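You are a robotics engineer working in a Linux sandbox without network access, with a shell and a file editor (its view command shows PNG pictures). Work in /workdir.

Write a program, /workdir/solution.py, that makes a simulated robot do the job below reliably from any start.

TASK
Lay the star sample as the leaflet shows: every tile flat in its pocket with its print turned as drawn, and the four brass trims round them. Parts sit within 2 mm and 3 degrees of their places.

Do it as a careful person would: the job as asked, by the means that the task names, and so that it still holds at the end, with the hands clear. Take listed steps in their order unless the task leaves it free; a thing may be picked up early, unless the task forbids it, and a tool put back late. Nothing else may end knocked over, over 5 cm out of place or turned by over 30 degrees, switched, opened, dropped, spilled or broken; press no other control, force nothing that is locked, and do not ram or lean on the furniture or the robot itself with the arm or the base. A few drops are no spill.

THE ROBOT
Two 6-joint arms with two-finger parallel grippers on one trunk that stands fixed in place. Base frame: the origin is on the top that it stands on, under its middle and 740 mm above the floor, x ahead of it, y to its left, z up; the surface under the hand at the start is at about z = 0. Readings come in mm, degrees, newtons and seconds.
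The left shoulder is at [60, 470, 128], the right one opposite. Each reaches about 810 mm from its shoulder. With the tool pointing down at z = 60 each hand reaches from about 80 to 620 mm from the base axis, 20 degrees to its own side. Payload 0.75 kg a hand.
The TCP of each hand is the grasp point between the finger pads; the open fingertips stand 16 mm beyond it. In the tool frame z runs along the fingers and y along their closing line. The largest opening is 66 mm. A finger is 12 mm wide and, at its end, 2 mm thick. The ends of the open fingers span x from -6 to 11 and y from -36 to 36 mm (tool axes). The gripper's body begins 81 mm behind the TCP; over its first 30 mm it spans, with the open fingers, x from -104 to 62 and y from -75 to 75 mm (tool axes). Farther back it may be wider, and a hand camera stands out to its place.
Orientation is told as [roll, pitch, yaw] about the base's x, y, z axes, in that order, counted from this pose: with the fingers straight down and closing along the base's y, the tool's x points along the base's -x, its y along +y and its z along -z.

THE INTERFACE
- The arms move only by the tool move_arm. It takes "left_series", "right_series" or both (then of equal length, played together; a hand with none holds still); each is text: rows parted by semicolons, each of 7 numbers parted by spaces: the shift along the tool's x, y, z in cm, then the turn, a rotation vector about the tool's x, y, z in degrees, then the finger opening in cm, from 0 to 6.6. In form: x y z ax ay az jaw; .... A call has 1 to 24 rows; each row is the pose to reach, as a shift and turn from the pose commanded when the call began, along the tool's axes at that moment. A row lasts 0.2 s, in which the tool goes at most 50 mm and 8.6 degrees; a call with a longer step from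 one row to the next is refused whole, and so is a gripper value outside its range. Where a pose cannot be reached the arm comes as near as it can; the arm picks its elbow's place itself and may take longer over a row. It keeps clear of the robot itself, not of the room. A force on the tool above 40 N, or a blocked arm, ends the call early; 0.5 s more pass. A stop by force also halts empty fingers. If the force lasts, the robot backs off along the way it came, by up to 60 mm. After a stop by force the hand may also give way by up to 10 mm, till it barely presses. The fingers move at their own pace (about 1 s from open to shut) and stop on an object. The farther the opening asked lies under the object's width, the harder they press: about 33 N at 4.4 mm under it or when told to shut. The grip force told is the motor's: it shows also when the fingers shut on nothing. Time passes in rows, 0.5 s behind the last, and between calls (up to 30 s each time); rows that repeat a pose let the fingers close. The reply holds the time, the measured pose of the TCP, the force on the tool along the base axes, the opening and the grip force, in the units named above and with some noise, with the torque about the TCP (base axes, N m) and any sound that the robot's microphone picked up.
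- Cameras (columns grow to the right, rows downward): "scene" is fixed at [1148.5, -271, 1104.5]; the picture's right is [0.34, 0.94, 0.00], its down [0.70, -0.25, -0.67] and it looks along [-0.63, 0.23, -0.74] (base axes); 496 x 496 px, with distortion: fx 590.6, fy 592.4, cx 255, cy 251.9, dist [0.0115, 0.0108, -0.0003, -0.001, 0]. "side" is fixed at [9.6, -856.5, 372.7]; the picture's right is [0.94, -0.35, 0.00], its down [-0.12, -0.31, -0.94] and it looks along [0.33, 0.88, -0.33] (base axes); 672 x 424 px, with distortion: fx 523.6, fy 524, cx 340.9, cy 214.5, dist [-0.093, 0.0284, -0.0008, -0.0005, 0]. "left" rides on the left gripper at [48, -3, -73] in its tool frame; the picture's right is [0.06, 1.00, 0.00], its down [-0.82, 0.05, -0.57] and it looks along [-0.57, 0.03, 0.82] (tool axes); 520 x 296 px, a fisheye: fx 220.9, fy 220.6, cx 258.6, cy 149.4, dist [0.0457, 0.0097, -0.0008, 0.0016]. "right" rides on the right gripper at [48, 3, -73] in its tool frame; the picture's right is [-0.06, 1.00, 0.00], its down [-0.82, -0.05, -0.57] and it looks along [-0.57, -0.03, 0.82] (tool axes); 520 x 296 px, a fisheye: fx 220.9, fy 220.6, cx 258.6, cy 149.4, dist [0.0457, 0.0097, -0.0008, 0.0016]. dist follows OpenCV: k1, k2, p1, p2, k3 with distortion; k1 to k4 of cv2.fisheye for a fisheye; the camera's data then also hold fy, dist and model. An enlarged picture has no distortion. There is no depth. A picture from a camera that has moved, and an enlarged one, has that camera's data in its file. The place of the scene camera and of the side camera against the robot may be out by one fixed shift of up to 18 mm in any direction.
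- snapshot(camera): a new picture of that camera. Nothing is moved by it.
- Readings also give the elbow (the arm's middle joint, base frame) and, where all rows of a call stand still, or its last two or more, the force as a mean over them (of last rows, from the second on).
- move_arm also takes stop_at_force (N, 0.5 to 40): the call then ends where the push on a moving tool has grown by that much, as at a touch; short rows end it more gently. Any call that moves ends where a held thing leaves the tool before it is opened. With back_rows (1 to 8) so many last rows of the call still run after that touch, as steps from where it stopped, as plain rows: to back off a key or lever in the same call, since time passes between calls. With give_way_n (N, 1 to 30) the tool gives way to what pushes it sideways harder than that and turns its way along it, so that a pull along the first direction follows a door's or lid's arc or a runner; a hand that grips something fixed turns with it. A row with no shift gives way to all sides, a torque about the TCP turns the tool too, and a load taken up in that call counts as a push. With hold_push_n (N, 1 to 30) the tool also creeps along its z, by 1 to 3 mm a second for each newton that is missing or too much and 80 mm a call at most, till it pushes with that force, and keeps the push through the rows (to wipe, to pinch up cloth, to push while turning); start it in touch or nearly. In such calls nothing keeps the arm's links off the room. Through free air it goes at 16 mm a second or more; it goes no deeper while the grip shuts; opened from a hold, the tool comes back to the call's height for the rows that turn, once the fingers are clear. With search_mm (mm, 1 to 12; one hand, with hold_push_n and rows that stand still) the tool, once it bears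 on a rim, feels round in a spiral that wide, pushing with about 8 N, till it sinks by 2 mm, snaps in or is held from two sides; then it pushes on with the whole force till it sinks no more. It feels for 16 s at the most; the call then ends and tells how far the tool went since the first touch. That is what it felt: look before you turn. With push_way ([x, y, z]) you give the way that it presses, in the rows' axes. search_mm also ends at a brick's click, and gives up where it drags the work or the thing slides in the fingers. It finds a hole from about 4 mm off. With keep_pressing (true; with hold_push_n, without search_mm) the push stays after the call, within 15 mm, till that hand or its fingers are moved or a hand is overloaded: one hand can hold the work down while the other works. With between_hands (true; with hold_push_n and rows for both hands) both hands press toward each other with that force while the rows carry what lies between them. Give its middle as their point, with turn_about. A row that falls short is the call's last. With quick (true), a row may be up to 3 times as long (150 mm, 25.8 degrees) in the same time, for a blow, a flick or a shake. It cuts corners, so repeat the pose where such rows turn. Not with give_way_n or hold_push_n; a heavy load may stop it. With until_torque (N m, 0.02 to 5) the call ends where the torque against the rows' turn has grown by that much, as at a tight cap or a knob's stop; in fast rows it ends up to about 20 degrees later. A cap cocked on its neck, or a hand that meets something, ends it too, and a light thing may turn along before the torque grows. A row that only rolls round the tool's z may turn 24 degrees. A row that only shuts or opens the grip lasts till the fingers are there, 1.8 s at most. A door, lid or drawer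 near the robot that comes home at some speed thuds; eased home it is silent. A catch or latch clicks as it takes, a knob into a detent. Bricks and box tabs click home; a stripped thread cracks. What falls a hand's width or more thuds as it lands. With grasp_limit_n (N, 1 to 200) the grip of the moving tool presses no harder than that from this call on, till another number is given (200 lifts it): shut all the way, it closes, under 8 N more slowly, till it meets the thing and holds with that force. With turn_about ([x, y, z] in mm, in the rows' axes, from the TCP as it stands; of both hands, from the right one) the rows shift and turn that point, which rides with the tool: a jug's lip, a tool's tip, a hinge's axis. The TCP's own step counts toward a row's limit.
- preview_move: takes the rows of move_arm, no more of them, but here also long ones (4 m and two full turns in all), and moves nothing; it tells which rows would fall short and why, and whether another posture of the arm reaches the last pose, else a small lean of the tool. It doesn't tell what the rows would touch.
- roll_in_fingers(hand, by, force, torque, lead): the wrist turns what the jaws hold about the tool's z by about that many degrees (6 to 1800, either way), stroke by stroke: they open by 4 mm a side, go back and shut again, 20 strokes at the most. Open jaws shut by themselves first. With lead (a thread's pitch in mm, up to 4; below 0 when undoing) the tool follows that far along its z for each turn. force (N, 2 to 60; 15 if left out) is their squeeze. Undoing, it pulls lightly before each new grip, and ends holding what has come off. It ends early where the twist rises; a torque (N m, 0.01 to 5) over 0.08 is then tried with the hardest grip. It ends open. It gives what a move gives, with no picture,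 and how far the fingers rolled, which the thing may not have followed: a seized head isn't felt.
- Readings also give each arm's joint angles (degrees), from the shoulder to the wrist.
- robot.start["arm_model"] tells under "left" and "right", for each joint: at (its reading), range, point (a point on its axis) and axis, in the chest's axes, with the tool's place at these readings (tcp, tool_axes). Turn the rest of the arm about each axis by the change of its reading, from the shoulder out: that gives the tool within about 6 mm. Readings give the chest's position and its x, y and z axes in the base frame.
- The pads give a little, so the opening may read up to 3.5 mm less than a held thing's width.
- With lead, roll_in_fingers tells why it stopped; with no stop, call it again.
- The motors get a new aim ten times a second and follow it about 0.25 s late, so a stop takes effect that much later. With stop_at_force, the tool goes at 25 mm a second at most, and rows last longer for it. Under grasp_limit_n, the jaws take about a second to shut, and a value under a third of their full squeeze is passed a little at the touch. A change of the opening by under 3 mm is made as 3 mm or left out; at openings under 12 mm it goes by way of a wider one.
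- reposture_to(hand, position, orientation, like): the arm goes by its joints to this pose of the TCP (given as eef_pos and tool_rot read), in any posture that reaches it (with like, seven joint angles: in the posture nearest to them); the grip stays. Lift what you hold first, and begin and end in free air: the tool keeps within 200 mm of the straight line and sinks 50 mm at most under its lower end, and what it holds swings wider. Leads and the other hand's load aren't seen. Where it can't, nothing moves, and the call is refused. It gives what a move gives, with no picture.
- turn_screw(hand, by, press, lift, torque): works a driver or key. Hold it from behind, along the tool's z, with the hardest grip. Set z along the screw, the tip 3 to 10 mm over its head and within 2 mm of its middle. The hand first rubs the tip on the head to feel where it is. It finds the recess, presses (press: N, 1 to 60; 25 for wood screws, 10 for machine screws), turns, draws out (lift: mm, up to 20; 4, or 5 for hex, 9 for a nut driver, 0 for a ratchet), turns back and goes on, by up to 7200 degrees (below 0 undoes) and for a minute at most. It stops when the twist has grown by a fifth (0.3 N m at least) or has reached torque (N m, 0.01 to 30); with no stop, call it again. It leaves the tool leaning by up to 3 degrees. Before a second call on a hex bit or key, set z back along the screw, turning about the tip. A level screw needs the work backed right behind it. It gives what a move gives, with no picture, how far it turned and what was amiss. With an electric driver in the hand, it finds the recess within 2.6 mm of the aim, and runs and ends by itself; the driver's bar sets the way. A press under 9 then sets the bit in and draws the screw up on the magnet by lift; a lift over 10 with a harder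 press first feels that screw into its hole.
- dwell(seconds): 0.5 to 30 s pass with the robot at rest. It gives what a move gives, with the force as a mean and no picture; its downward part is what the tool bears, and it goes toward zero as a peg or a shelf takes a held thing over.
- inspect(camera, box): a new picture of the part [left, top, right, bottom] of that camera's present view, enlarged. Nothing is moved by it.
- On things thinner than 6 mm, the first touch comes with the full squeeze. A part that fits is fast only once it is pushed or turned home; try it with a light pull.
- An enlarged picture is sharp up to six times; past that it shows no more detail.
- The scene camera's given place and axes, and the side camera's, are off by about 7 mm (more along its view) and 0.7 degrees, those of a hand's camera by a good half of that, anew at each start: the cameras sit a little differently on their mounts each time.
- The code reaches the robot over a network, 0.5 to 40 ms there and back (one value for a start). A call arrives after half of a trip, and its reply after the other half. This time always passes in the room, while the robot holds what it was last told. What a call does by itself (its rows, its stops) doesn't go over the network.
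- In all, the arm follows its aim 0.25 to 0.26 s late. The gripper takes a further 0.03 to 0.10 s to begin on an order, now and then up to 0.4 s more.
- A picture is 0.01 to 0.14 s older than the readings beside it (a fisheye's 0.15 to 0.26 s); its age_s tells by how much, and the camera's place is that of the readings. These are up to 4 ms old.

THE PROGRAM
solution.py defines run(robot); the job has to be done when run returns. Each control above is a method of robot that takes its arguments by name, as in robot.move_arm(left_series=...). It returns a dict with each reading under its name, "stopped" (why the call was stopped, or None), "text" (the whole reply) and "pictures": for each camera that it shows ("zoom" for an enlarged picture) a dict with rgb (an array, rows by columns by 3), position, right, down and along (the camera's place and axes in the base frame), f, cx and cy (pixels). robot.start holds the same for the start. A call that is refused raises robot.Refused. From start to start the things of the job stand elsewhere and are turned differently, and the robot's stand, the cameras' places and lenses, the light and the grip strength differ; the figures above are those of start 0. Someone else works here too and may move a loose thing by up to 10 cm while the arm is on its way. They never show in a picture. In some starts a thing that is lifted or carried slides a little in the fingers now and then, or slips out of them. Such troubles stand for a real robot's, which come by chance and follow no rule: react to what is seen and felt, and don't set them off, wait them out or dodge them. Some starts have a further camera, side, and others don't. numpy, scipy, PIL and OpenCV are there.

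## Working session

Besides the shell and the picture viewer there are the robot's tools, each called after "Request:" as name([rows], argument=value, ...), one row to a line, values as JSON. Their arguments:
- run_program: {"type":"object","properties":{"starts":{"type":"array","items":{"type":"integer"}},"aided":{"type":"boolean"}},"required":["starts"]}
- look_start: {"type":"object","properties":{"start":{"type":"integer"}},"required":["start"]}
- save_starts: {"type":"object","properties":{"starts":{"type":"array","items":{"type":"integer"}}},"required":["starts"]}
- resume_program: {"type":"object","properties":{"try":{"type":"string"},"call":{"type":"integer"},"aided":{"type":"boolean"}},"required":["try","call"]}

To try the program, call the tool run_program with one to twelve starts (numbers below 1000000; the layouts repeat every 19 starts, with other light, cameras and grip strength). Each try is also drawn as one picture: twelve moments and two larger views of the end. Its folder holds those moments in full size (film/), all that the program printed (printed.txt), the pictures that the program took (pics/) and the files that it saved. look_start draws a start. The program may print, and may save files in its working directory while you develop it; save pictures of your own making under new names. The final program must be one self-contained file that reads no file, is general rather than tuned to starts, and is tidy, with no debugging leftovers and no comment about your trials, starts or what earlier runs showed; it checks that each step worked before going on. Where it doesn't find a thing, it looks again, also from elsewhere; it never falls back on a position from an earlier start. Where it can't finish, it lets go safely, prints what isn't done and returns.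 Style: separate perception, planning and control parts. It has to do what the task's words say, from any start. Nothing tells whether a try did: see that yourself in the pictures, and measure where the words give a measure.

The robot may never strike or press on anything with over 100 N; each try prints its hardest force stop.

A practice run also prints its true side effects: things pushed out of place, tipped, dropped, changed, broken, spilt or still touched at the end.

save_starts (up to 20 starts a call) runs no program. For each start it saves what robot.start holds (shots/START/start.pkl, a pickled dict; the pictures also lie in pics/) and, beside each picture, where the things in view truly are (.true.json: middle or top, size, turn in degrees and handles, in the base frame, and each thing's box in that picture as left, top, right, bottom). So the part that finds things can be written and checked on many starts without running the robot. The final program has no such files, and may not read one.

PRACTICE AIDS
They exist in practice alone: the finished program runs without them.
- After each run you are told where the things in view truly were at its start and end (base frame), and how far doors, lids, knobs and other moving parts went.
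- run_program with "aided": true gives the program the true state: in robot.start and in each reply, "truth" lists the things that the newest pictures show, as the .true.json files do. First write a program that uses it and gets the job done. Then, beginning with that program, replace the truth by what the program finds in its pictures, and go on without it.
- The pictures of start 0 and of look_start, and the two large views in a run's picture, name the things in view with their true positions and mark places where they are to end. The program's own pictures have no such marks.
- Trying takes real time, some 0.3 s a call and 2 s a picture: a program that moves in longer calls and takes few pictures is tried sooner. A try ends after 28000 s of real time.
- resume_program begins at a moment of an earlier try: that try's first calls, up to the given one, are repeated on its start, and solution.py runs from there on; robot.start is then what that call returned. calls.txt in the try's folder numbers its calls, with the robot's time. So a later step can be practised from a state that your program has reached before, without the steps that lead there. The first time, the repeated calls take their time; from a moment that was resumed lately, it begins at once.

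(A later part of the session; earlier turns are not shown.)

```bash
cd /workdir; ls; ls src dev runs; wc -l src/*.py dev/*.py
```

```text
dev
pics
runs
shots
solution.py
src
start0
view
dev:
an1.py
an2.py
an3.py
base.py
c1.py
c2.py
e1.py
e2.py
e3.py
e4.py
e5.py
e6.py
f1.py
fing.py
g1.pkl
g1.py
g1.txt
g2.py
gridfit0.py
j1.py
kin.py
lib.py
lib0.py
m1.py
m2.py
mont.py
t1.py
t2.py
t3.py
t4.py
wrap.py
x1.py
x2.py
x3.py

runs:
002_start1
003_start0
004_start0
005_start0
006_start0
007_start0
008_start0
009_start1
009_start13
009_start14
009_start16
009_start17
009_start4
009_start8
009_start9
010_start9
011_start9
012_start9
013_start9

src:
a_common.py
b_shapes.py
c_fit.py
d_find.py
e_kin.py
g_arm.py
   78 src/a_common.py
  136 src/b_shapes.py
  193 src/c_fit.py
  160 src/d_find.py
   77 src/e_kin.py
  134 src/g_arm.py
   26 dev/an1.py
   15 dev/an2.py
   58 dev/an3.py
   39 dev/base.py
    8 dev/c1.py
   28 dev/c2.py
   25 dev/e1.py
   33 dev/e2.py
   31 dev/e3.py
   25 dev/e4.py
   46 dev/e5.py
   25 dev/e6.py
   42 dev/f1.py
   19 dev/fing.py
   26 dev/g1.py
   29 dev/g2.py
   62 dev/gridfit0.py
    4 dev/j1.py
   28 dev/kin.py
   63 dev/lib.py
   67 dev/lib0.py
    5 dev/m1.py
   13 dev/m2.py
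    7 dev/mont.py
   13 dev/t1.py
    9 dev/t2.py
   17 dev/t3.py
   27 dev/t4.py
   37 dev/wrap.py
   23 dev/x1.py
   16 dev/x2.py
   19 dev/x3.py
 1663 total
```

```bash
cd /workdir; cat src/a_common.py src/b_shapes.py src/c_fit.py
```

```text
"""Lay the star sample: sixteen tiles into the setting grid, then the four brass trims round them.

The arms are soft and their readings are degrees off, so every grasp and every setting-down is steered
by the hand's own camera: edge models of the grid, the parts and the fingers are fitted to each picture.
Lengths are in mm, angles in degrees; a pose is a 4 x 4 matrix, a twist a shift and a rotation vector.
"""
import itertools

import cv2
import numpy as np
from scipy.optimize import least_squares
from scipy.spatial.transform import Rotation

# ======================================================================================================
# Geometry
# ======================================================================================================

TOOL_DOWN = np.diag([-1.0, 1.0, -1.0])


def pose(position=(0, 0, 0), turn=(0, 0, 0)):
    """The pose with this position and this rotation vector."""
    result = np.eye(4)
    result[:3, :3] = cv2.Rodrigues(np.radians(np.asarray(turn, float)))[0]
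    result[:3, 3] = position
    return result


def frame(position, axes):
    """The pose with this position whose axes are the given columns."""
    result = np.eye(4)
    result[:3, :3] = Rotation.from_matrix(axes).as_matrix()
    result[:3, 3] = position
    return result


def tool_pose(position, yaw=0.0, lean=0.0):
    """A tool that points down, turned by yaw and leaning about its closing line."""
    return pose(position, (0, 0, yaw)) @ frame((0, 0, 0), TOOL_DOWN) @ pose(turn=(0, lean, 0))


def inverse(a):
    return np.linalg.inv(a)


def carry(a, points):
    return np.asarray(points, float) @ a[:3, :3].T + a[:3, 3]


def twist_between(a, b):
    """The twist, in the outer axes and about a's origin, that takes a to b."""
    turn = Rotation.from_matrix(b[:3, :3] @ a[:3, :3].T).as_rotvec()
    return np.r_[b[:3, 3] - a[:3, 3], np.degrees(turn)]


def twisted(a, twist):
    result = pose(turn=twist[3:]) @ a
    result[:3, 3] = a[:3, 3] + twist[:3]
    return result


def yaw_of(a):
    return np.degrees(np.arctan2(a[1, 0], a[0, 0]))


def tilt_of(a):
    return np.degrees(np.arccos(np.clip(abs(a[2, 2]), 0, 1)))


def wrapped(angle, period=360.0):
    return (angle + period / 2) % period - period / 2


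def unit(vectors):
    vectors = np.asarray(vectors, float)
    return vectors / (np.linalg.norm(vectors, axis=-1, keepdims=True) + 1e-12)


# ======================================================================================================
# What the things look like
# ======================================================================================================

TILE_SIDE, TILE_HEIGHT, TILE_FACE = 50.0, 12.0, 24.85
TRIM_LENGTH, TRIM_WIDTH, TRIM_HEIGHT = 236.0, 12.0, 18.0
BOARD_TOP = 12.0
PITCH, FLOOR, RIB_TOP, RIM_TOP, RIM_INNER, RIM_OUTER = 53.0, 14.0, 17.9, 20.0, 120.0, 130.0
FINGERTIP = np.array([2.7, 0.0, 16.0])


class Shape:
    """Sample points on a thing's edges, the spots that tell its faces' colours, and its corners.

    An edge shows where exactly one of its two faces is turned to the camera; an edge with a single
    face shows whenever that face does. Its paint says what lies on its inner side.
    """

    def __init__(self, corners=()):
        self.corners = np.array(corners, float).reshape(-1, 3)
        self.point, self.along, self.inward, self.first, self.second = (np.zeros((0, 3)) for _ in range(5))
        self.paint = np.zeros(0, "U8")
        self.spots = {}

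    def add_edge(self, start, end, inside, paint, first, second=(0, 0, 0), step=3.0, margin=2.0):
        start, end = np.array(start, float), np.array(end, float)
        length, along = np.linalg.norm(end - start), unit(end - start)
        count = max(2, int((length - 2 * margin) / step) + 1)
        points = start + np.linspace(margin, length - margin, count)[:, None] * along
        inward = inside - start - along * np.dot(inside - start, along)
        self.point = np.vstack([self.point, points])
        for name, value in (("along", along), ("inward", unit(inward)), ("first", first), ("second", second)):
            setattr(self, name, np.vstack([getattr(self, name), np.tile(value, (count, 1))]))
        self.paint = np.append(self.paint, [paint] * count)

    def add_top(self, outline, paint, **spacing):
        """The edges round a level, convex patch of one colour."""
        outline = np.array(outline, float)
        for start, end in zip(outline, np.roll(outline, -1, 0)):
            self.add_edge(start, end, outline.mean(0), paint, (0, 0, 1), **spacing)
        self.spots[paint] = np.vstack([outline.mean(0) + k * (outline - outline.mean(0)) for k in (0.15, 0.3, 0.45)])

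    def add_bar(self, start, end, paint, **spacing):
        """The long edges of a convex bar, given by the outlines of its two ends."""
        start, end = np.array(start, float), np.array(end, float)
        middle = (start.mean(0) + end.mean(0)) / 2
        normals = unit(np.cross(np.roll(start, -1, 0) - start, end - start))
        normals *= np.sign(((start - middle) * normals).sum(1))[:, None]
        for k in range(len(start)):
            self.add_edge(start[k], end[k], middle, paint, normals[k - 1], normals[k], **spacing)


def tile_shape(kind):
    """A tile about the middle of its underside; the light half has its right angle at (+x, +y)."""
    a, b, h = TILE_SIDE / 2, TILE_FACE, TILE_HEIGHT
    shape = Shape(list(itertools.product((-a, a), (-a, a), (0, h))))
    if kind == "corner":
        shape.add_top([(b, b, h), (-b, b, h), (-b, -b, h), (b, -b, h)], "light")
        shape.spots["light"] = np.array([(x * r, y * r, h) for x in (-1, 1) for y in (-1, 1) for r in (13, 16, 19)])
    else:
        shape.add_top([(b, b, h), (-b, b, h), (b, -b, h)], "light", margin=4.0)
        shape.add_top([(-b, -b, h), (b, -b, h), (-b, b, h)], "navy", margin=4.0)
    return shape


def trim_shape():
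    """A trim about the middle of its underside: it runs along x and has its long side at +y."""
    a, w, h = TRIM_LENGTH / 2, TRIM_WIDTH / 2, TRIM_HEIGHT
    end = np.array([(a, w, 0), (a, w, h), (a - 2 * w, -w, h), (a - 2 * w, -w, 0)])
    shape = Shape(np.vstack([end, end * (-1, 1, 1)]))
    shape.add_bar(end, end * (-1, 1, 1), "brass", step=4.0)
    for sign in (1, -1):
        outline, mitre = end * (sign, 1, 1), unit((sign, -1, 0))
        for k, beside in enumerate([(0, 1, 0), (0, 0, 1), (0, -1, 0), (0, 0, -1)]):
            shape.add_edge(outline[k], outline[(k + 1) % 4], np.array([sign * (a - 3 * w), 0, h / 2]), "brass",
                           mitre, beside, step=2.0)
    return shape


def grid_shape():
    """The setting grid about the middle of its underside: green ribs between the pockets and a green rim."""
    shape = Shape()
    rib = [(-1.0, FLOOR), (0.0, RIB_TOP), (1.0, FLOOR)]
    rim = [(RIM_INNER, FLOOR), (RIM_INNER, 18.0), (RIM_INNER + 2, RIM_TOP), (RIM_OUTER, RIM_TOP), (RIM_OUTER, FLOOR)]
    for order in ([0, 1, 2], [1, 0, 2]):
        for line, cell in itertools.product(range(-2, 3), range(-2, 2)):
            ends = [np.array([(line * PITCH + u, v * PITCH, z) for u, z in rib])[:, order] for v in (cell, cell + 1)]
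            shape.add_bar(*ends, "rib", step=5.0, margin=7.0)
        for sign in (1, -1):
            ends = [np.array([(sign * u, v, z) for u, z in rim])[:, order] for v in (-112, 112)]
            shape.add_bar(*ends, "rim", step=5.0)
    return shape


def finger_points(opening, sign, points):
    """Points on one finger, given from the middle of its inner end, in the tool's axes."""
    return FINGERTIP + (np.array(points, float) + (0, opening / 2, 0)) * (1, sign, 1)


def finger_shape(opening):
    """The outline of both fingers' ends as the hand's camera sees them."""
    shape = Shape()
    for sign in (1, -1):
        near, far, far_up, back, back_up, inside = finger_points(
            opening, sign, [(5, 0, 0), (-5, 0, 0), (-19, 3.8, -40), (5, 1.6, 0), (13.1, 19.2, -40), (0, 5, -20)])
        shape.add_edge(near, far, inside, "dark", (0, 0, -1), step=0.7, margin=1.5)
        shape.add_edge(far, far_up, inside, "dark", (0, 0, -1), step=2.0, margin=3.0)
        shape.add_edge(back, back_up, inside, "dark", (0, 0, -1), step=2.0)
    return shape


def finger_corners(opening):
    """The corners of a convex solid round each finger."""
    solid = [(5, 0, 0), (-5, 0, 0), (5, 2, 0), (-5, 2, 0), (-32, 7, -76), (-32, 30, -76), (18, 7, -62), (18, 30, -62)]
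    return [finger_points(opening, sign, solid) for sign in (1, -1)]


SHAPES = {"centre": tile_shape("centre"), "point": tile_shape("point"), "corner": tile_shape("corner"),
          "trim": trim_shape(), "grid": grid_shape()}


class Thing:
    """A thing of some kind and where it is believed to be."""

    def __init__(self, kind, place, shape=None):
        self.kind, self.pose, self.shape = kind, place, shape or SHAPES[kind]

    @property
    def position(self):
        return self.pose[:3, 3]

    @property
    def corners(self):
        return carry(self.pose, self.shape.corners)


# ======================================================================================================
# Perception: fitting edge models to a picture
# ======================================================================================================

class View:
    """One picture of a hand's camera, with where the tool is believed to have been."""

    def __init__(self, picture, mount, tool, opening, white=(1.0, 1.0, 1.0)):
        self.rgb = cv2.GaussianBlur(picture["rgb"].astype(np.float32), (0, 0), 0.7) / np.float32(white)
        self.focus, self.middle = picture["f"], np.array([picture["cx"], picture["cy"]], float)
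        self.size = np.array(self.rgb.shape[1::-1])
        self.mount, self.tool, self.opening = mount, tool, opening

    @property
    def camera(self):
        return self.tool @ self.mount

    def in_camera(self, points):
        camera = self.camera
        return (points - camera[:3, 3]) @ camera[:3, :3]

    def project(self, points):
        local = self.in_camera(points)
        return local[..., :2] / np.maximum(local[..., 2:], 1.0) * self.focus + self.middle

    def sample(self, pixels, image=None):
        pixels = pixels.astype(np.float32)
        return cv2.remap(self.rgb if image is None else image, pixels[..., 0], pixels[..., 1], cv2.INTER_LINEAR,
                         borderMode=cv2.BORDER_REPLICATE)

    def cover(self, things, fingers=True, margin=4):
        """Per pixel, the height of the highest thing that shows there; the fingers are above everything."""
        cover = np.zeros(self.rgb.shape[:2], np.float32)
        solids = [(corners[:, 2].max(), corners) for corners in (thing.corners for thing in things) if len(corners)]
        if fingers:
            solids += [(1e4, carry(self.tool, corners)) for corners in finger_corners(self.opening)]
        for height, corners in sorted(solids, key=lambda solid: solid[0]):
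            corners = self.before_camera(corners)
            if len(corners) > 2:
                outline = cv2.convexHull(self.project(corners).round().astype(np.int32))
                cv2.fillConvexPoly(cover, outline, float(height))
        return cv2.dilate(cover, np.ones((2 * margin + 1,) * 2, np.uint8))

    def before_camera(self, corners, nearest=8.0):
        """The corners of that part of a convex solid which lies before the camera."""
        depth = self.in_camera(corners)[:, 2] - nearest
        cuts = [corners[i] + (corners[j] - corners[i]) * depth[i] / (depth[i] - depth[j])
                for i in np.flatnonzero(depth > 0) for j in np.flatnonzero(depth <= 0)]
        return np.vstack([corners[depth > 0], *cuts])

    def shows(self, points, cover, height):
        """Which of the points are in the picture and not behind anything higher than height."""
        pixels = self.project(points)
        inside = (self.in_camera(points)[..., 2] > 15) & ((pixels > 4) & (pixels < self.size - 5)).all(-1)
        column, row = np.moveaxis(np.clip(pixels, 0, self.size - 1).astype(int), -1, 0)
        return inside & (cover[row, column] <= height)


def greenness(colours):
    return colours[..., 1] - colours[..., 0]


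def yellowness(colours):
    return np.log((colours[..., 1] + 6) / (colours[..., 2] + 6))


def edge_signals(colours, paint, face_colour):
    """Along each search line: a signal that rises into the paint, and how well each spot matches it."""
    level = colours.mean((1, 2))[:, None] + 12
    if paint in ("rib", "rim"):
        signal = 2 * greenness(colours) / level
        return signal, np.clip((2 * colours[..., 1] - 2 * colours[..., ::2].max(2)) / level / 0.2, 0.05, 1)
    if paint == "dark":
        signal = -(colours.mean(2) + 2 * np.ptp(colours, axis=2)) / level
        return signal, np.ones_like(signal)
    if paint == "brass":
        signal = yellowness(colours)
        return signal, np.clip((signal - 0.45) / 0.3, 0.05, 1)
    signal = -np.linalg.norm(colours - face_colour, axis=2) / level
    return signal, 1 / (1 + (signal / 0.25) ** 2)


class Edges:
    """Where the edges of one thing were found in a picture, searching reach pixels to either side."""

    def __init__(self, view, thing, cover, reach, paints=None):
        shape, turn = thing.shape, thing.pose[:3, :3]
        height = thing.corners[:, 2].max() + 2.5 if len(shape.corners) else 1.0
        points = carry(thing.pose, shape.point)
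        sight = (view.camera[:3, 3] - points) @ turn
        use = ((shape.first * sight).sum(1) > 0) != ((shape.second * sight).sum(1) > 0)
        use &= view.shows(points, cover, height)
        if paints:
            use &= np.isin(shape.paint, paints)
        points, paint = points[use], shape.paint[use]
        pixels = view.project(points)
        along = unit(view.project(points + shape.along[use] @ turn.T) - pixels)
        across = along[:, ::-1] * (-1, 1)
        across *= np.sign(((view.project(points + shape.inward[use] @ turn.T) - pixels) * across).sum(1))[:, None]
        offset, strength = np.zeros(len(points)), np.zeros(len(points))
        for name in set(paint):
            rows = paint == name
            colour = face_colour(view, thing, name, cover, height) if name in shape.spots else 0.0
            if colour is not None:
                offset[rows], strength[rows] = self.search(view, pixels[rows], across[rows], name, colour, reach)
        found = strength > 0.03
        self.expected = len(points)
        self.index = np.flatnonzero(use)[found]
        self.across, self.pixels = across[found], (pixels + offset[:, None] * across)[found]
        self.thing, self.view = thing, view

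    @staticmethod
    def search(view, pixels, across, paint, colour, reach):
        step = 0.5 if reach < 8 else 1.0
        span = np.arange(-reach - 3, reach + 3.01, step)
        lines = pixels[:, None] + span[:, None] * across[:, None]
        colours = np.mean([view.sample(lines + k * across[:, None, ::-1] * (-1, 1)) for k in (-3, -1, 1, 3)], 0)
        signal, match = edge_signals(colours, paint, colour)
        one = int(1 / step)
        rise = (np.roll(signal, -one, 1) - np.roll(signal, one, 1)) / 2
        score = np.minimum(rise, 0.1 + rise / 4) * np.roll(match, -2 * one, 1) / (1 + 0.5 * (span / reach) ** 2)
        score[:, np.abs(span) > reach] = -1
        rows, best = np.arange(len(pixels)), score.argmax(1)
        strength = score[rows, best]
        change = np.linalg.norm(np.roll(colours, -one, 1) - np.roll(colours, one, 1), axis=2)
        for _ in range(one):
            best = best + np.argmax([change[rows, best + k] for k in (-1, 0, 1)], 0) - 1
        before, peak, after = (change[rows, best + k] for k in (-1, 0, 1))
        fraction = np.clip((before - after) / np.minimum(before - 2 * peak + after, -1e-9) / 2, -1, 1)
        return span[best] + step * fraction, strength

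    def errors(self):
        """The edges' distances from the model in pixels, and how these change as the points move."""
        view = self.view
        points = carry(self.thing.pose, self.thing.shape.point[self.index])
        local = view.in_camera(points)
        slope = np.c_[self.across, -(self.across * local[:, :2]).sum(1) / local[:, 2]] * view.focus / local[:, 2:]
        return ((view.project(points) - self.pixels) * self.across).sum(1), slope @ view.camera[:3, :3].T, points

    def count(self, tolerance=1.2):
        return int((np.abs(self.errors()[0]) < tolerance).sum())

    def share(self):
        """The share of the expected edge points that were found where the model has them."""
        return self.count() / max(self.expected, 8)


def face_colour(view, thing, paint, cover, height):
    spots = carry(thing.pose, thing.shape.spots[paint])
    spots = spots[view.shows(spots, cover, height)]
    return np.median(view.sample(view.project(spots)[None])[0], 0) if len(spots) else None


def stiffness(shift, turn, axes=np.eye(3)):
    """The inverse covariance of a pose with these standard deviations along and about the given axes."""
    both = np.kron(np.eye(2), axes)
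    return both @ np.diag(np.r_[np.broadcast_to(shift, 3), np.broadcast_to(turn, 3)] ** -2.0) @ both.T


def fit(view, things, reaches, tool=None, free=None, others=(), paints=None, fingers=True):
    """Move the view's tool and the free things till the things' edges match the picture.

    tool is the stiffness with which the tool keeps its pose (None: it is fixed); free maps a thing to
    its expected pose and the stiffness about that. others only hide things. Returns each thing's Edges.
    """
    free = free or {}
    priors = [(view.tool, stiffness(1e-3, 1e-3) if tool is None else tool), *free.values()]
    slot = {thing: 6 * (k + 1) for k, thing in enumerate(free)}
    for reach in reaches:
        cover = view.cover([*things, *others], fingers)
        found = {thing: Edges(view, thing, cover, reach, paints) for thing in things}
        for scale in np.array([0.6, 0.3, 0.15, 0.15]) * reach:
            size = 6 * len(priors)
            matrix, pull = np.zeros((size, size)), np.zeros(size)
            for k, (now, (expected, spring)) in enumerate(zip([view.tool, *(t.pose for t in free)], priors)):
                matrix[6 * k:6 * k + 6, 6 * k:6 * k + 6] = spring
                pull[6 * k:6 * k + 6] = spring @ twist_between(now, expected)
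            for thing, edges in found.items():
                error, slope, points = edges.errors()
                rows = np.zeros((len(error), size))
                rows[:, :6] = -np.c_[slope, np.radians(np.cross(points - view.tool[:3, 3], slope))]
                if thing in slot:
                    rows[:, slot[thing]:slot[thing] + 6] = np.c_[slope, np.radians(np.cross(points - thing.position, slope))]
                weight = 1 / (1 + (error / max(scale, 0.5)) ** 2) ** 2 / max(scale, 1.0) ** 2
                matrix += rows.T @ (rows * weight[:, None])
                pull -= rows.T @ (weight * error)
            step = np.linalg.solve(matrix, pull)
            view.tool = twisted(view.tool, step[:6])
            for thing, k in slot.items():
                thing.pose = twisted(thing.pose, step[k:k + 6])
    return found
```

```bash
cd /workdir; cat src/d_find.py src/e_kin.py src/g_arm.py
```

```text
# ======================================================================================================
# Perception: finding things in a picture
# ======================================================================================================

class Plan:
    """A picture redrawn as the plan of one level: rows run along the base's x, columns along its y."""

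    def __init__(self, view, level, middle, half, step, others=()):
        self.step = step
        ticks = np.arange(-half, half + step / 2, step)
        self.points = np.stack(np.meshgrid(middle[0] + ticks, middle[1] + ticks, [level], indexing="ij"), -1)[:, :, 0]
        self.rgb = view.sample(view.project(self.points))
        self.seen = view.shows(self.points, view.cover(others), level + 2.5)

    def stencil(self, half, yaw):
        """The coordinates, in axes turned by yaw, of the cells of a square patch."""
        ticks = np.arange(-int(half / self.step), int(half / self.step) + 1) * self.step
        x, y = np.meshgrid(ticks, ticks, indexing="ij")
        c, s = np.cos(np.radians(yaw)), np.sin(np.radians(yaw))
        return c * x + s * y, c * y - s * x

    def summed(self, values, kernel):
        return cv2.filter2D((values * self.seen).astype(np.float32), -1, kernel.astype(np.float32),
                            borderType=cv2.BORDER_CONSTANT)

    def peaks(self, score, least, apart):
        """The cells where score is at least least and the highest within apart, the best first."""
        size = 2 * int(apart / self.step) + 1
        cells = np.argwhere((score >= least) & (score == cv2.dilate(score, np.ones((size, size), np.uint8))))
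        return sorted(map(tuple, cells), key=lambda cell: -score[cell])


def find_grid(view, middle=(300.0, 0.0)):
    """The rough pose of the grid's green rim in a picture from high above, or None."""
    plan = Plan(view, RIM_TOP, middle, 300.0, 3.0)
    green = (plan.rgb[..., 1] - plan.rgb[..., ::2].max(2)) / (plan.rgb.mean(2) + 12) > 0.1
    yaws, scores = np.arange(-44.0, 45.0, 2.0), []
    for yaw in yaws:
        x, y = plan.stencil(200.0, yaw)
        ring = np.exp(-0.5 * ((np.maximum(abs(x), abs(y)) - (RIM_INNER + RIM_OUTER) / 2) / 9.0) ** 2)
        scores.append(plan.summed(green, ring / ring.sum()))
    turn, row, column = np.unravel_index(np.argmax(scores), np.shape(scores))
    if scores[turn][row, column] < 0.12:
        return None
    return pose((*plan.points[row, column, :2], 0.0), (0, 0, yaws[turn]))


def fit_fingers(view):
    """How the camera's mount has to be corrected for the fingers to show where they do, or None."""
    view.tool = np.eye(4)
    fingers = Thing("fingers", np.eye(4), finger_shape(view.opening))
    found = fit(view, [fingers], (30, 20, 10, 5, 3), free={fingers: (np.eye(4), stiffness(5.0, 0.3))}, fingers=False)
    return inverse(fingers.pose) if found[fingers].share() > 0.8 else None


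def colour_votes(rgb):
    """For navy, light (white or pale blue) and yellow: per cell, +1 where it has that colour and -1 where not."""
    blue, green = -yellowness(rgb), np.log((rgb[..., 1] + 6) / (rgb[..., 0] + 6))
    navy = np.clip((blue - 0.14) / 0.04, -1, 1)
    light = np.minimum(-navy, np.clip(np.minimum(blue + 0.1, 0.16 - green) / 0.03, -1, 1))
    return navy, light, np.clip((-0.45 - blue) / 0.1, -1, 1)


def tile_guesses(plan):
    """Rough tiles, wherever the plan shows a tile's print."""
    navy, light, yellow = colour_votes(plan.rgb)
    labels, scores = [], []
    for yaw in np.arange(0.0, 360.0, 7.5):
        x, y = plan.stencil(36.0, yaw)
        face = np.maximum(abs(x), abs(y)) < 23.5
        bright, dark = face & (x + y > 2), face & (x + y < -2)
        dark_score = plan.summed(navy, dark / dark.sum())
        for kind, votes in (("point", light), ("centre", yellow)):
            bright_score = plan.summed(votes, bright / bright.sum())
            labels.append((kind, yaw))
            scores.append(np.minimum(bright_score, dark_score) / 2 + (bright_score + dark_score) / 4)
        if yaw < 90:
            reach = np.maximum(abs(x), abs(y)) + 2.6 * np.minimum(abs(x), abs(y))
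            star, ground = reach < 16, face & (reach > 25)
            star_score, ground_score = plan.summed(navy, star / star.sum()), plan.summed(light, ground / ground.sum())
            labels.append(("corner", yaw))
            scores.append(np.minimum(star_score + 0.2, ground_score) / 2 + (star_score + ground_score) / 4)
    best, guesses = np.argmax(scores, 0), []
    for cell in plan.peaks(np.max(scores, 0), 0.55, 24.0):
        kind, yaw = labels[best[cell]]
        tile = Thing(kind, pose(plan.points[cell] - (0, 0, TILE_HEIGHT), (0, 0, yaw)))
        if all(np.linalg.norm(tile.position - other.position) > 35 for other in guesses):
            guesses.append(tile)
    return guesses


def refine_loose(view, thing, others, reaches, shift=8.0, tilt=4.0):
    """Fit a thing that lies about where it is believed to; returns its Edges."""
    spring = stiffness(shift, (tilt, tilt, 8.0))
    if thing.kind == "trim":
        spring = stiffness(shift, (0.3, tilt, 8.0), thing.pose[:3, :3])
    return fit(view, [thing], reaches, free={thing: (thing.pose.copy(), spring)}, others=others)[thing]


def pixels_per_mm(view, point):
    return view.focus / max(view.in_camera(np.asarray(point, float))[2], 40.0)


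def find_tiles(view, middle, half, known=()):
    """The tiles that a picture shows round middle, apart from the known things."""
    plan = Plan(view, BOARD_TOP + TILE_HEIGHT, middle, half, 2.0)
    plan.seen &= view.shows(plan.points, view.cover(known, margin=0), 1.0)
    tiles = []
    for tile in tile_guesses(plan):
        scale = pixels_per_mm(view, tile.position)
        edges = refine_loose(view, tile, known, [max(2.5, scale * reach) for reach in (5, 4, 2.5, 1.5, 1)], shift=12.0)
        if edges.share() > 0.6 and edges.expected > 0.6 * len(tile.shape.point):
            tile.seen_from = 1 / scale / edges.count() ** 0.5
            tiles.append(tile)
    return tiles


def trim_guess(plan, votes):
    """The rough pose of the longest yellow bar in the plan, or None."""
    yaws, scores = np.arange(-90.0, 90.0, 2.0), []
    for yaw in yaws:
        x, y = plan.stencil(TRIM_LENGTH / 2, yaw)
        bar = (abs(x) < TRIM_LENGTH / 2) * np.exp(-0.5 * (y / 4.0) ** 2)
        scores.append(plan.summed(votes, bar / bar.sum()))
    turn, row, column = np.unravel_index(np.argmax(scores), np.shape(scores))
    if scores[turn][row, column] < 0.4:
        return None
    return pose((*plan.points[row, column, :2], BOARD_TOP), (0, 0, yaws[turn]))


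def end_count(edges):
    """How many points of a trim's mitred ends were found in place, and at how many of its two ends."""
    shape = edges.thing.shape
    index = edges.index[np.abs(edges.errors()[0]) < 1.2]
    ends = shape.point[index[np.abs(shape.along[index, 0]) < 0.9], 0]
    return len(ends), int((ends > 0).sum() > 2) + int((ends < 0).sum() > 2)


def find_trims(view, middle, half, known=()):
    """The trims that a picture shows round middle, apart from the known things."""
    plan = Plan(view, BOARD_TOP + TRIM_HEIGHT / 2, middle, half, 2.5)
    yellow, trims, spent = colour_votes(plan.rgb)[2], [], list(known)
    for _ in range(4):
        free = view.shows(plan.points, view.cover(spent, margin=1), 1.0)
        guess = trim_guess(plan, np.where(free, yellow, np.minimum(yellow, 0)))
        if guess is None:
            break
        scale, fits = pixels_per_mm(view, guess[:3, 3]), []
        for flip in (0, 180):
            trim = Thing("trim", guess @ pose(turn=(0, 0, flip)))
            fits.append(refine_loose(view, trim, known, [max(2.5, scale * reach) for reach in (12, 8, 6, 4, 2.5, 1.5)],
                                     shift=12.0))
        edges = max(fits, key=lambda each: end_count(each)[0] + 0.1 * each.count())
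        edges.thing.info = [(end_count(each), each.count()) for each in fits]
        good = edges.share() > 0.5 and end_count(edges)[1] > 0
        spent.append(edges.thing if good else Thing("trim", guess))
        trims += [edges.thing] * good
    return trims


# ======================================================================================================
# Planning: the arms' kinematics
# ======================================================================================================

class Chain:
    """Where an arm's six joints put its tool, and back."""

    JOINTS = [0, 1, 3, 4, 5, 6]

    def __init__(self, start, side):
        model, chest = start["arm_model"][side], np.array(start["chest position"], float)
        self.rest, self.range, axes, points = (np.array(model[key], float)[self.JOINTS]
                                               for key in ("at", "range", "axis", "point"))
        self.axes, self.points = unit(axes), points + chest
        self.tool = frame(model["tcp"] + chest, np.array(model["tool_axes"]).T)

    def forward(self, joints):
        """The tool's pose, and its twist for a degree of each joint."""
        link, axes, points = np.eye(4), [], []
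        for axis, point, angle in zip(self.axes, self.points, joints - self.rest):
            axes.append(link[:3, :3] @ axis)
            points.append(carry(link, point))
            turn = pose(turn=axis * angle)
            turn[:3, 3] = point - turn[:3, :3] @ point
            link = link @ turn
        tool = link @ self.tool
        return tool, np.vstack([np.radians(np.cross(axes, tool[:3, 3] - np.array(points))).T, np.transpose(axes)])

    def place(self, joints):
        return self.forward(joints)[0]

    def solve(self, target, joints):
        """The joint angles near these that reach target, or None."""
        joints = np.array(joints, float)
        for _ in range(40):
            tool, slope = self.forward(joints)
            miss = twist_between(tool, target)
            if np.abs(miss).max() < 1e-3:
                return joints
            step = np.linalg.solve(slope.T @ slope + 1e-4 * np.eye(6), slope.T @ miss)
            joints += step * min(1.0, 20 / np.abs(step).max())
        return None

    def reach(self, target):
        """The joint angles, with the elbow up and within their ranges, that reach target, or None."""
        joints = np.array([0.0, 20.0, 80.0, 0.0, 80.0, 0.0])
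        now, aim = self.place(joints)[:2, 3] - self.points[0, :2], target[:2, 3] - self.points[0, :2]
        joints[0] = wrapped(np.degrees(np.arctan2(*aim[::-1]) - np.arctan2(*now[::-1]))) * np.sign(self.axes[0, 2])
        tool, slope = self.forward(joints)
        joints[5] = wrapped(yaw_of(target) - yaw_of(tool)) * np.sign(slope[5, 5])
        joints = self.solve(target, joints)
        if joints is None:
            return None
        joints = wrapped(joints)
        return joints if ((joints > self.range[:, 0]) & (joints < self.range[:, 1])).all() else None


def calibrate(sightings, grid):
    """The grid's pose and each arm's joint offsets that best explain the sightings.

    A sighting is an arm, its joint readings and its tool's pose against the grid as its camera saw it.
    """
    arms = list(dict.fromkeys(arm for arm, _, _ in sightings))

    def unpack(values):
        return pose((*values[:2], 0), (0, 0, values[2])), dict(zip(arms, values[3:].reshape(-1, 6)))

    def errors(values):
        place, offsets = unpack(values)
        misses = [twist_between(arm.chain.place(joints + offsets[arm]), place @ tool) / (1, 1, 1, 0.25, 0.25, 0.25)
                  for arm, joints, tool in sightings]
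        return np.concatenate([*misses, values[3:] / 2.0])

    start = np.r_[grid[:2, 3], yaw_of(grid), np.zeros(6 * len(arms))]
    return unpack(least_squares(errors, start, loss="soft_l1", f_scale=2.0).x)


# ======================================================================================================
# Control: one soft arm and its camera
# ======================================================================================================

WIDE, CLOSE = (112, 0, 408, 296), (150, 0, 370, 220)
FULL_OPENING = 66.0


class Interrupted(Exception):
    """A move ended early: the hand met something, or lost what it held."""


class Arm:
    """Brings the fingers to poses in the room, allowing for the joints' offsets and their friction.

    A joint only follows once its command is some way ahead. That lag is learned for either direction and
    taken up before each move; afterwards the command returns to the middle of the slack, so nothing creeps.
    """

    def __init__(self, robot, side):
        self.robot, self.side, self.outward = robot, side, 1 if side == "left" else -1
        self.chain = Chain(robot.start, side)
        self.offsets, self.drift, self.lag = np.zeros(6), np.zeros(6), np.zeros((2, 6))
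        self.mounts, self.mount_error, self.white = {}, np.eye(4), np.ones(3)
        self.opening, self.held, self.grasp = FULL_OPENING, None, None
        self.read(robot.start)
        self.command = self.reading

    def read(self, reply):
        def value(name):
            return np.array(reply[f"{self.side}_{name}"], float)
        axes = Rotation.from_euler("xyz", value("tool_rot"), degrees=True).as_matrix() @ TOOL_DOWN
        self.reading, self.all_joints = frame(value("eef_pos"), axes), value("joint angles")
        joints = self.chain.solve(self.reading, self.all_joints[Chain.JOINTS])
        self.joints = self.all_joints[Chain.JOINTS] if joints is None else joints
        self.width, self.force = float(value("grip_width")), value("contact_force")

    @property
    def tool(self):
        """Where the tool is believed to be in truth."""
        return twisted(self.chain.place(self.joints + self.offsets), self.drift)

    def locate(self, tool):
        """Take it that the tool is now at this pose."""
        self.drift = twist_between(self.chain.place(self.joints + self.offsets), tool)

    def joints_for(self, tool):
        joints = self.chain.reach(twisted(tool, -self.drift))
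        return None if joints is None else joints - self.offsets

    def look(self, box=WIDE):
        picture = self.robot.inspect(camera=self.side, box=list(box))["pictures"]["zoom"]
        if box not in self.mounts:
            axes = np.transpose([picture["right"], picture["down"], picture["along"]])
            self.mounts[box] = inverse(self.reading) @ frame(picture["position"], axes)
            self.mounts[box][:3, 3] = next(iter(self.mounts.values()))[:3, 3]
        return View(picture, self.mount_error @ self.mounts[box], self.tool, self.width, self.white)

    def send(self, poses, **options):
        """Command these poses, one row each."""
        for first in range(0, len(poses), 20):
            part, back = poses[first:first + 20], inverse(self.command)
            twists = [twist_between(np.eye(4), back @ each) for each in part]
            rows = "; ".join(" ".join(f"{v:.4f}" for v in (*t[:3] / 10, *t[3:], self.opening / 10)) for t in twists)
            reply = self.robot.move_arm(**{f"{self.side}_series": rows}, **options)
            self.read(reply)
            self.command = part[-1]
            if reply["stopped"]:
                self.command = self.chain.place(self.joints + self.lag.mean(0))
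                raise Interrupted(reply["stopped"])

    def line(self, start, end, pace):
        """The rows of a straight, eased way between two sets of joint angles."""
        a, b = self.chain.place(start), self.chain.place(end)
        turn = max(np.abs(end - start)[[0, 5]].sum(), np.linalg.norm(twist_between(a, b)[3:]))
        count = int(max(np.linalg.norm(b[:3, 3] - a[:3, 3]) / pace, turn / 7.0)) + 1
        speeds = np.r_[0.5, np.ones(count - 1), 0.4, 0.1] if count > 1 else np.ones(1)
        rows = []
        for share in np.cumsum(speeds) / speeds.sum():
            rows.append(self.chain.place(start + share * (end - start)))
            rows[-1][:3, 3] = a[:3, 3] + share * (b[:3, 3] - a[:3, 3])
        return rows

    def drive(self, goals, pace=30.0, **options):
        """Run the joints through these readings in turn."""
        rows, start, slack = [], self.joints, self.lag.mean(0)
        for goal in goals:
            moving, rising = np.abs(goal - start) > 0.02, (goal > start).astype(int)
            lag = np.where(moving, self.lag[rising, range(6)], slack)
            rows += [self.chain.place(start + lag), *self.line(start + lag, goal + lag, pace)]
            start = goal
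        self.send([*rows, rows[-1], self.chain.place(start + slack)], **options)
        self.lag[rising, range(6)] += 0.5 * moving * np.clip(start - self.joints, -1.0, 1.0)

    def move(self, *tools, **options):
        """Move the tool through these poses on straight lines."""
        goals = [self.joints_for(tool) for tool in tools]
        if any(goal is None for goal in goals):
            raise Interrupted("out of reach")
        self.drive(goals, **options)

    def miss(self, tool, point):
        return twist_between(self.tool @ pose(point), tool @ pose(point))

    def settle(self, tool, tolerance, point=FINGERTIP, tries=8, pace=8.0):
        """Bring a point of the tool to within tolerance (a twist) of its aim; the wrist does the fine part."""
        for _ in range(tries):
            miss = self.miss(tool, point)
            if (np.abs(miss) <= tolerance).all():
                return True
            now, slope = self.chain.forward(self.joints + self.offsets)
            slope[:3] += np.radians(np.cross(slope[3:].T, now[:3, :3] @ point)).T
            wrist = np.linalg.lstsq(slope[:, 3:] / tolerance[:, None], miss / tolerance, rcond=None)[0]
            if (np.abs(miss - slope[:, 3:] @ wrist) < 0.8 * tolerance).all():
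                self.drive([self.joints + np.r_[0, 0, 0, wrist]], pace)
            else:
                self.move(tool, pace=pace)
        return bool((np.abs(self.miss(tool, point)) <= tolerance).all())

    def grip(self, opening, **options):
        self.opening = opening
        self.send([self.command], **options)

    def reseat(self, tool):
        """Go to a pose in free air by the joints, which also tells again exactly what is commanded."""
        goal = self.joints_for(tool) + self.lag.mean(0)
        self.command = self.chain.place(goal)
        like = self.all_joints.copy()
        like[Chain.JOINTS] = goal
        angles = Rotation.from_matrix(self.command[:3, :3] @ TOOL_DOWN).as_euler("xyz", degrees=True)
        self.read(self.robot.reposture_to(hand=self.side, position=self.command[:3, 3].tolist(),
                                          orientation=angles.tolist(), like=like.tolist()))
```

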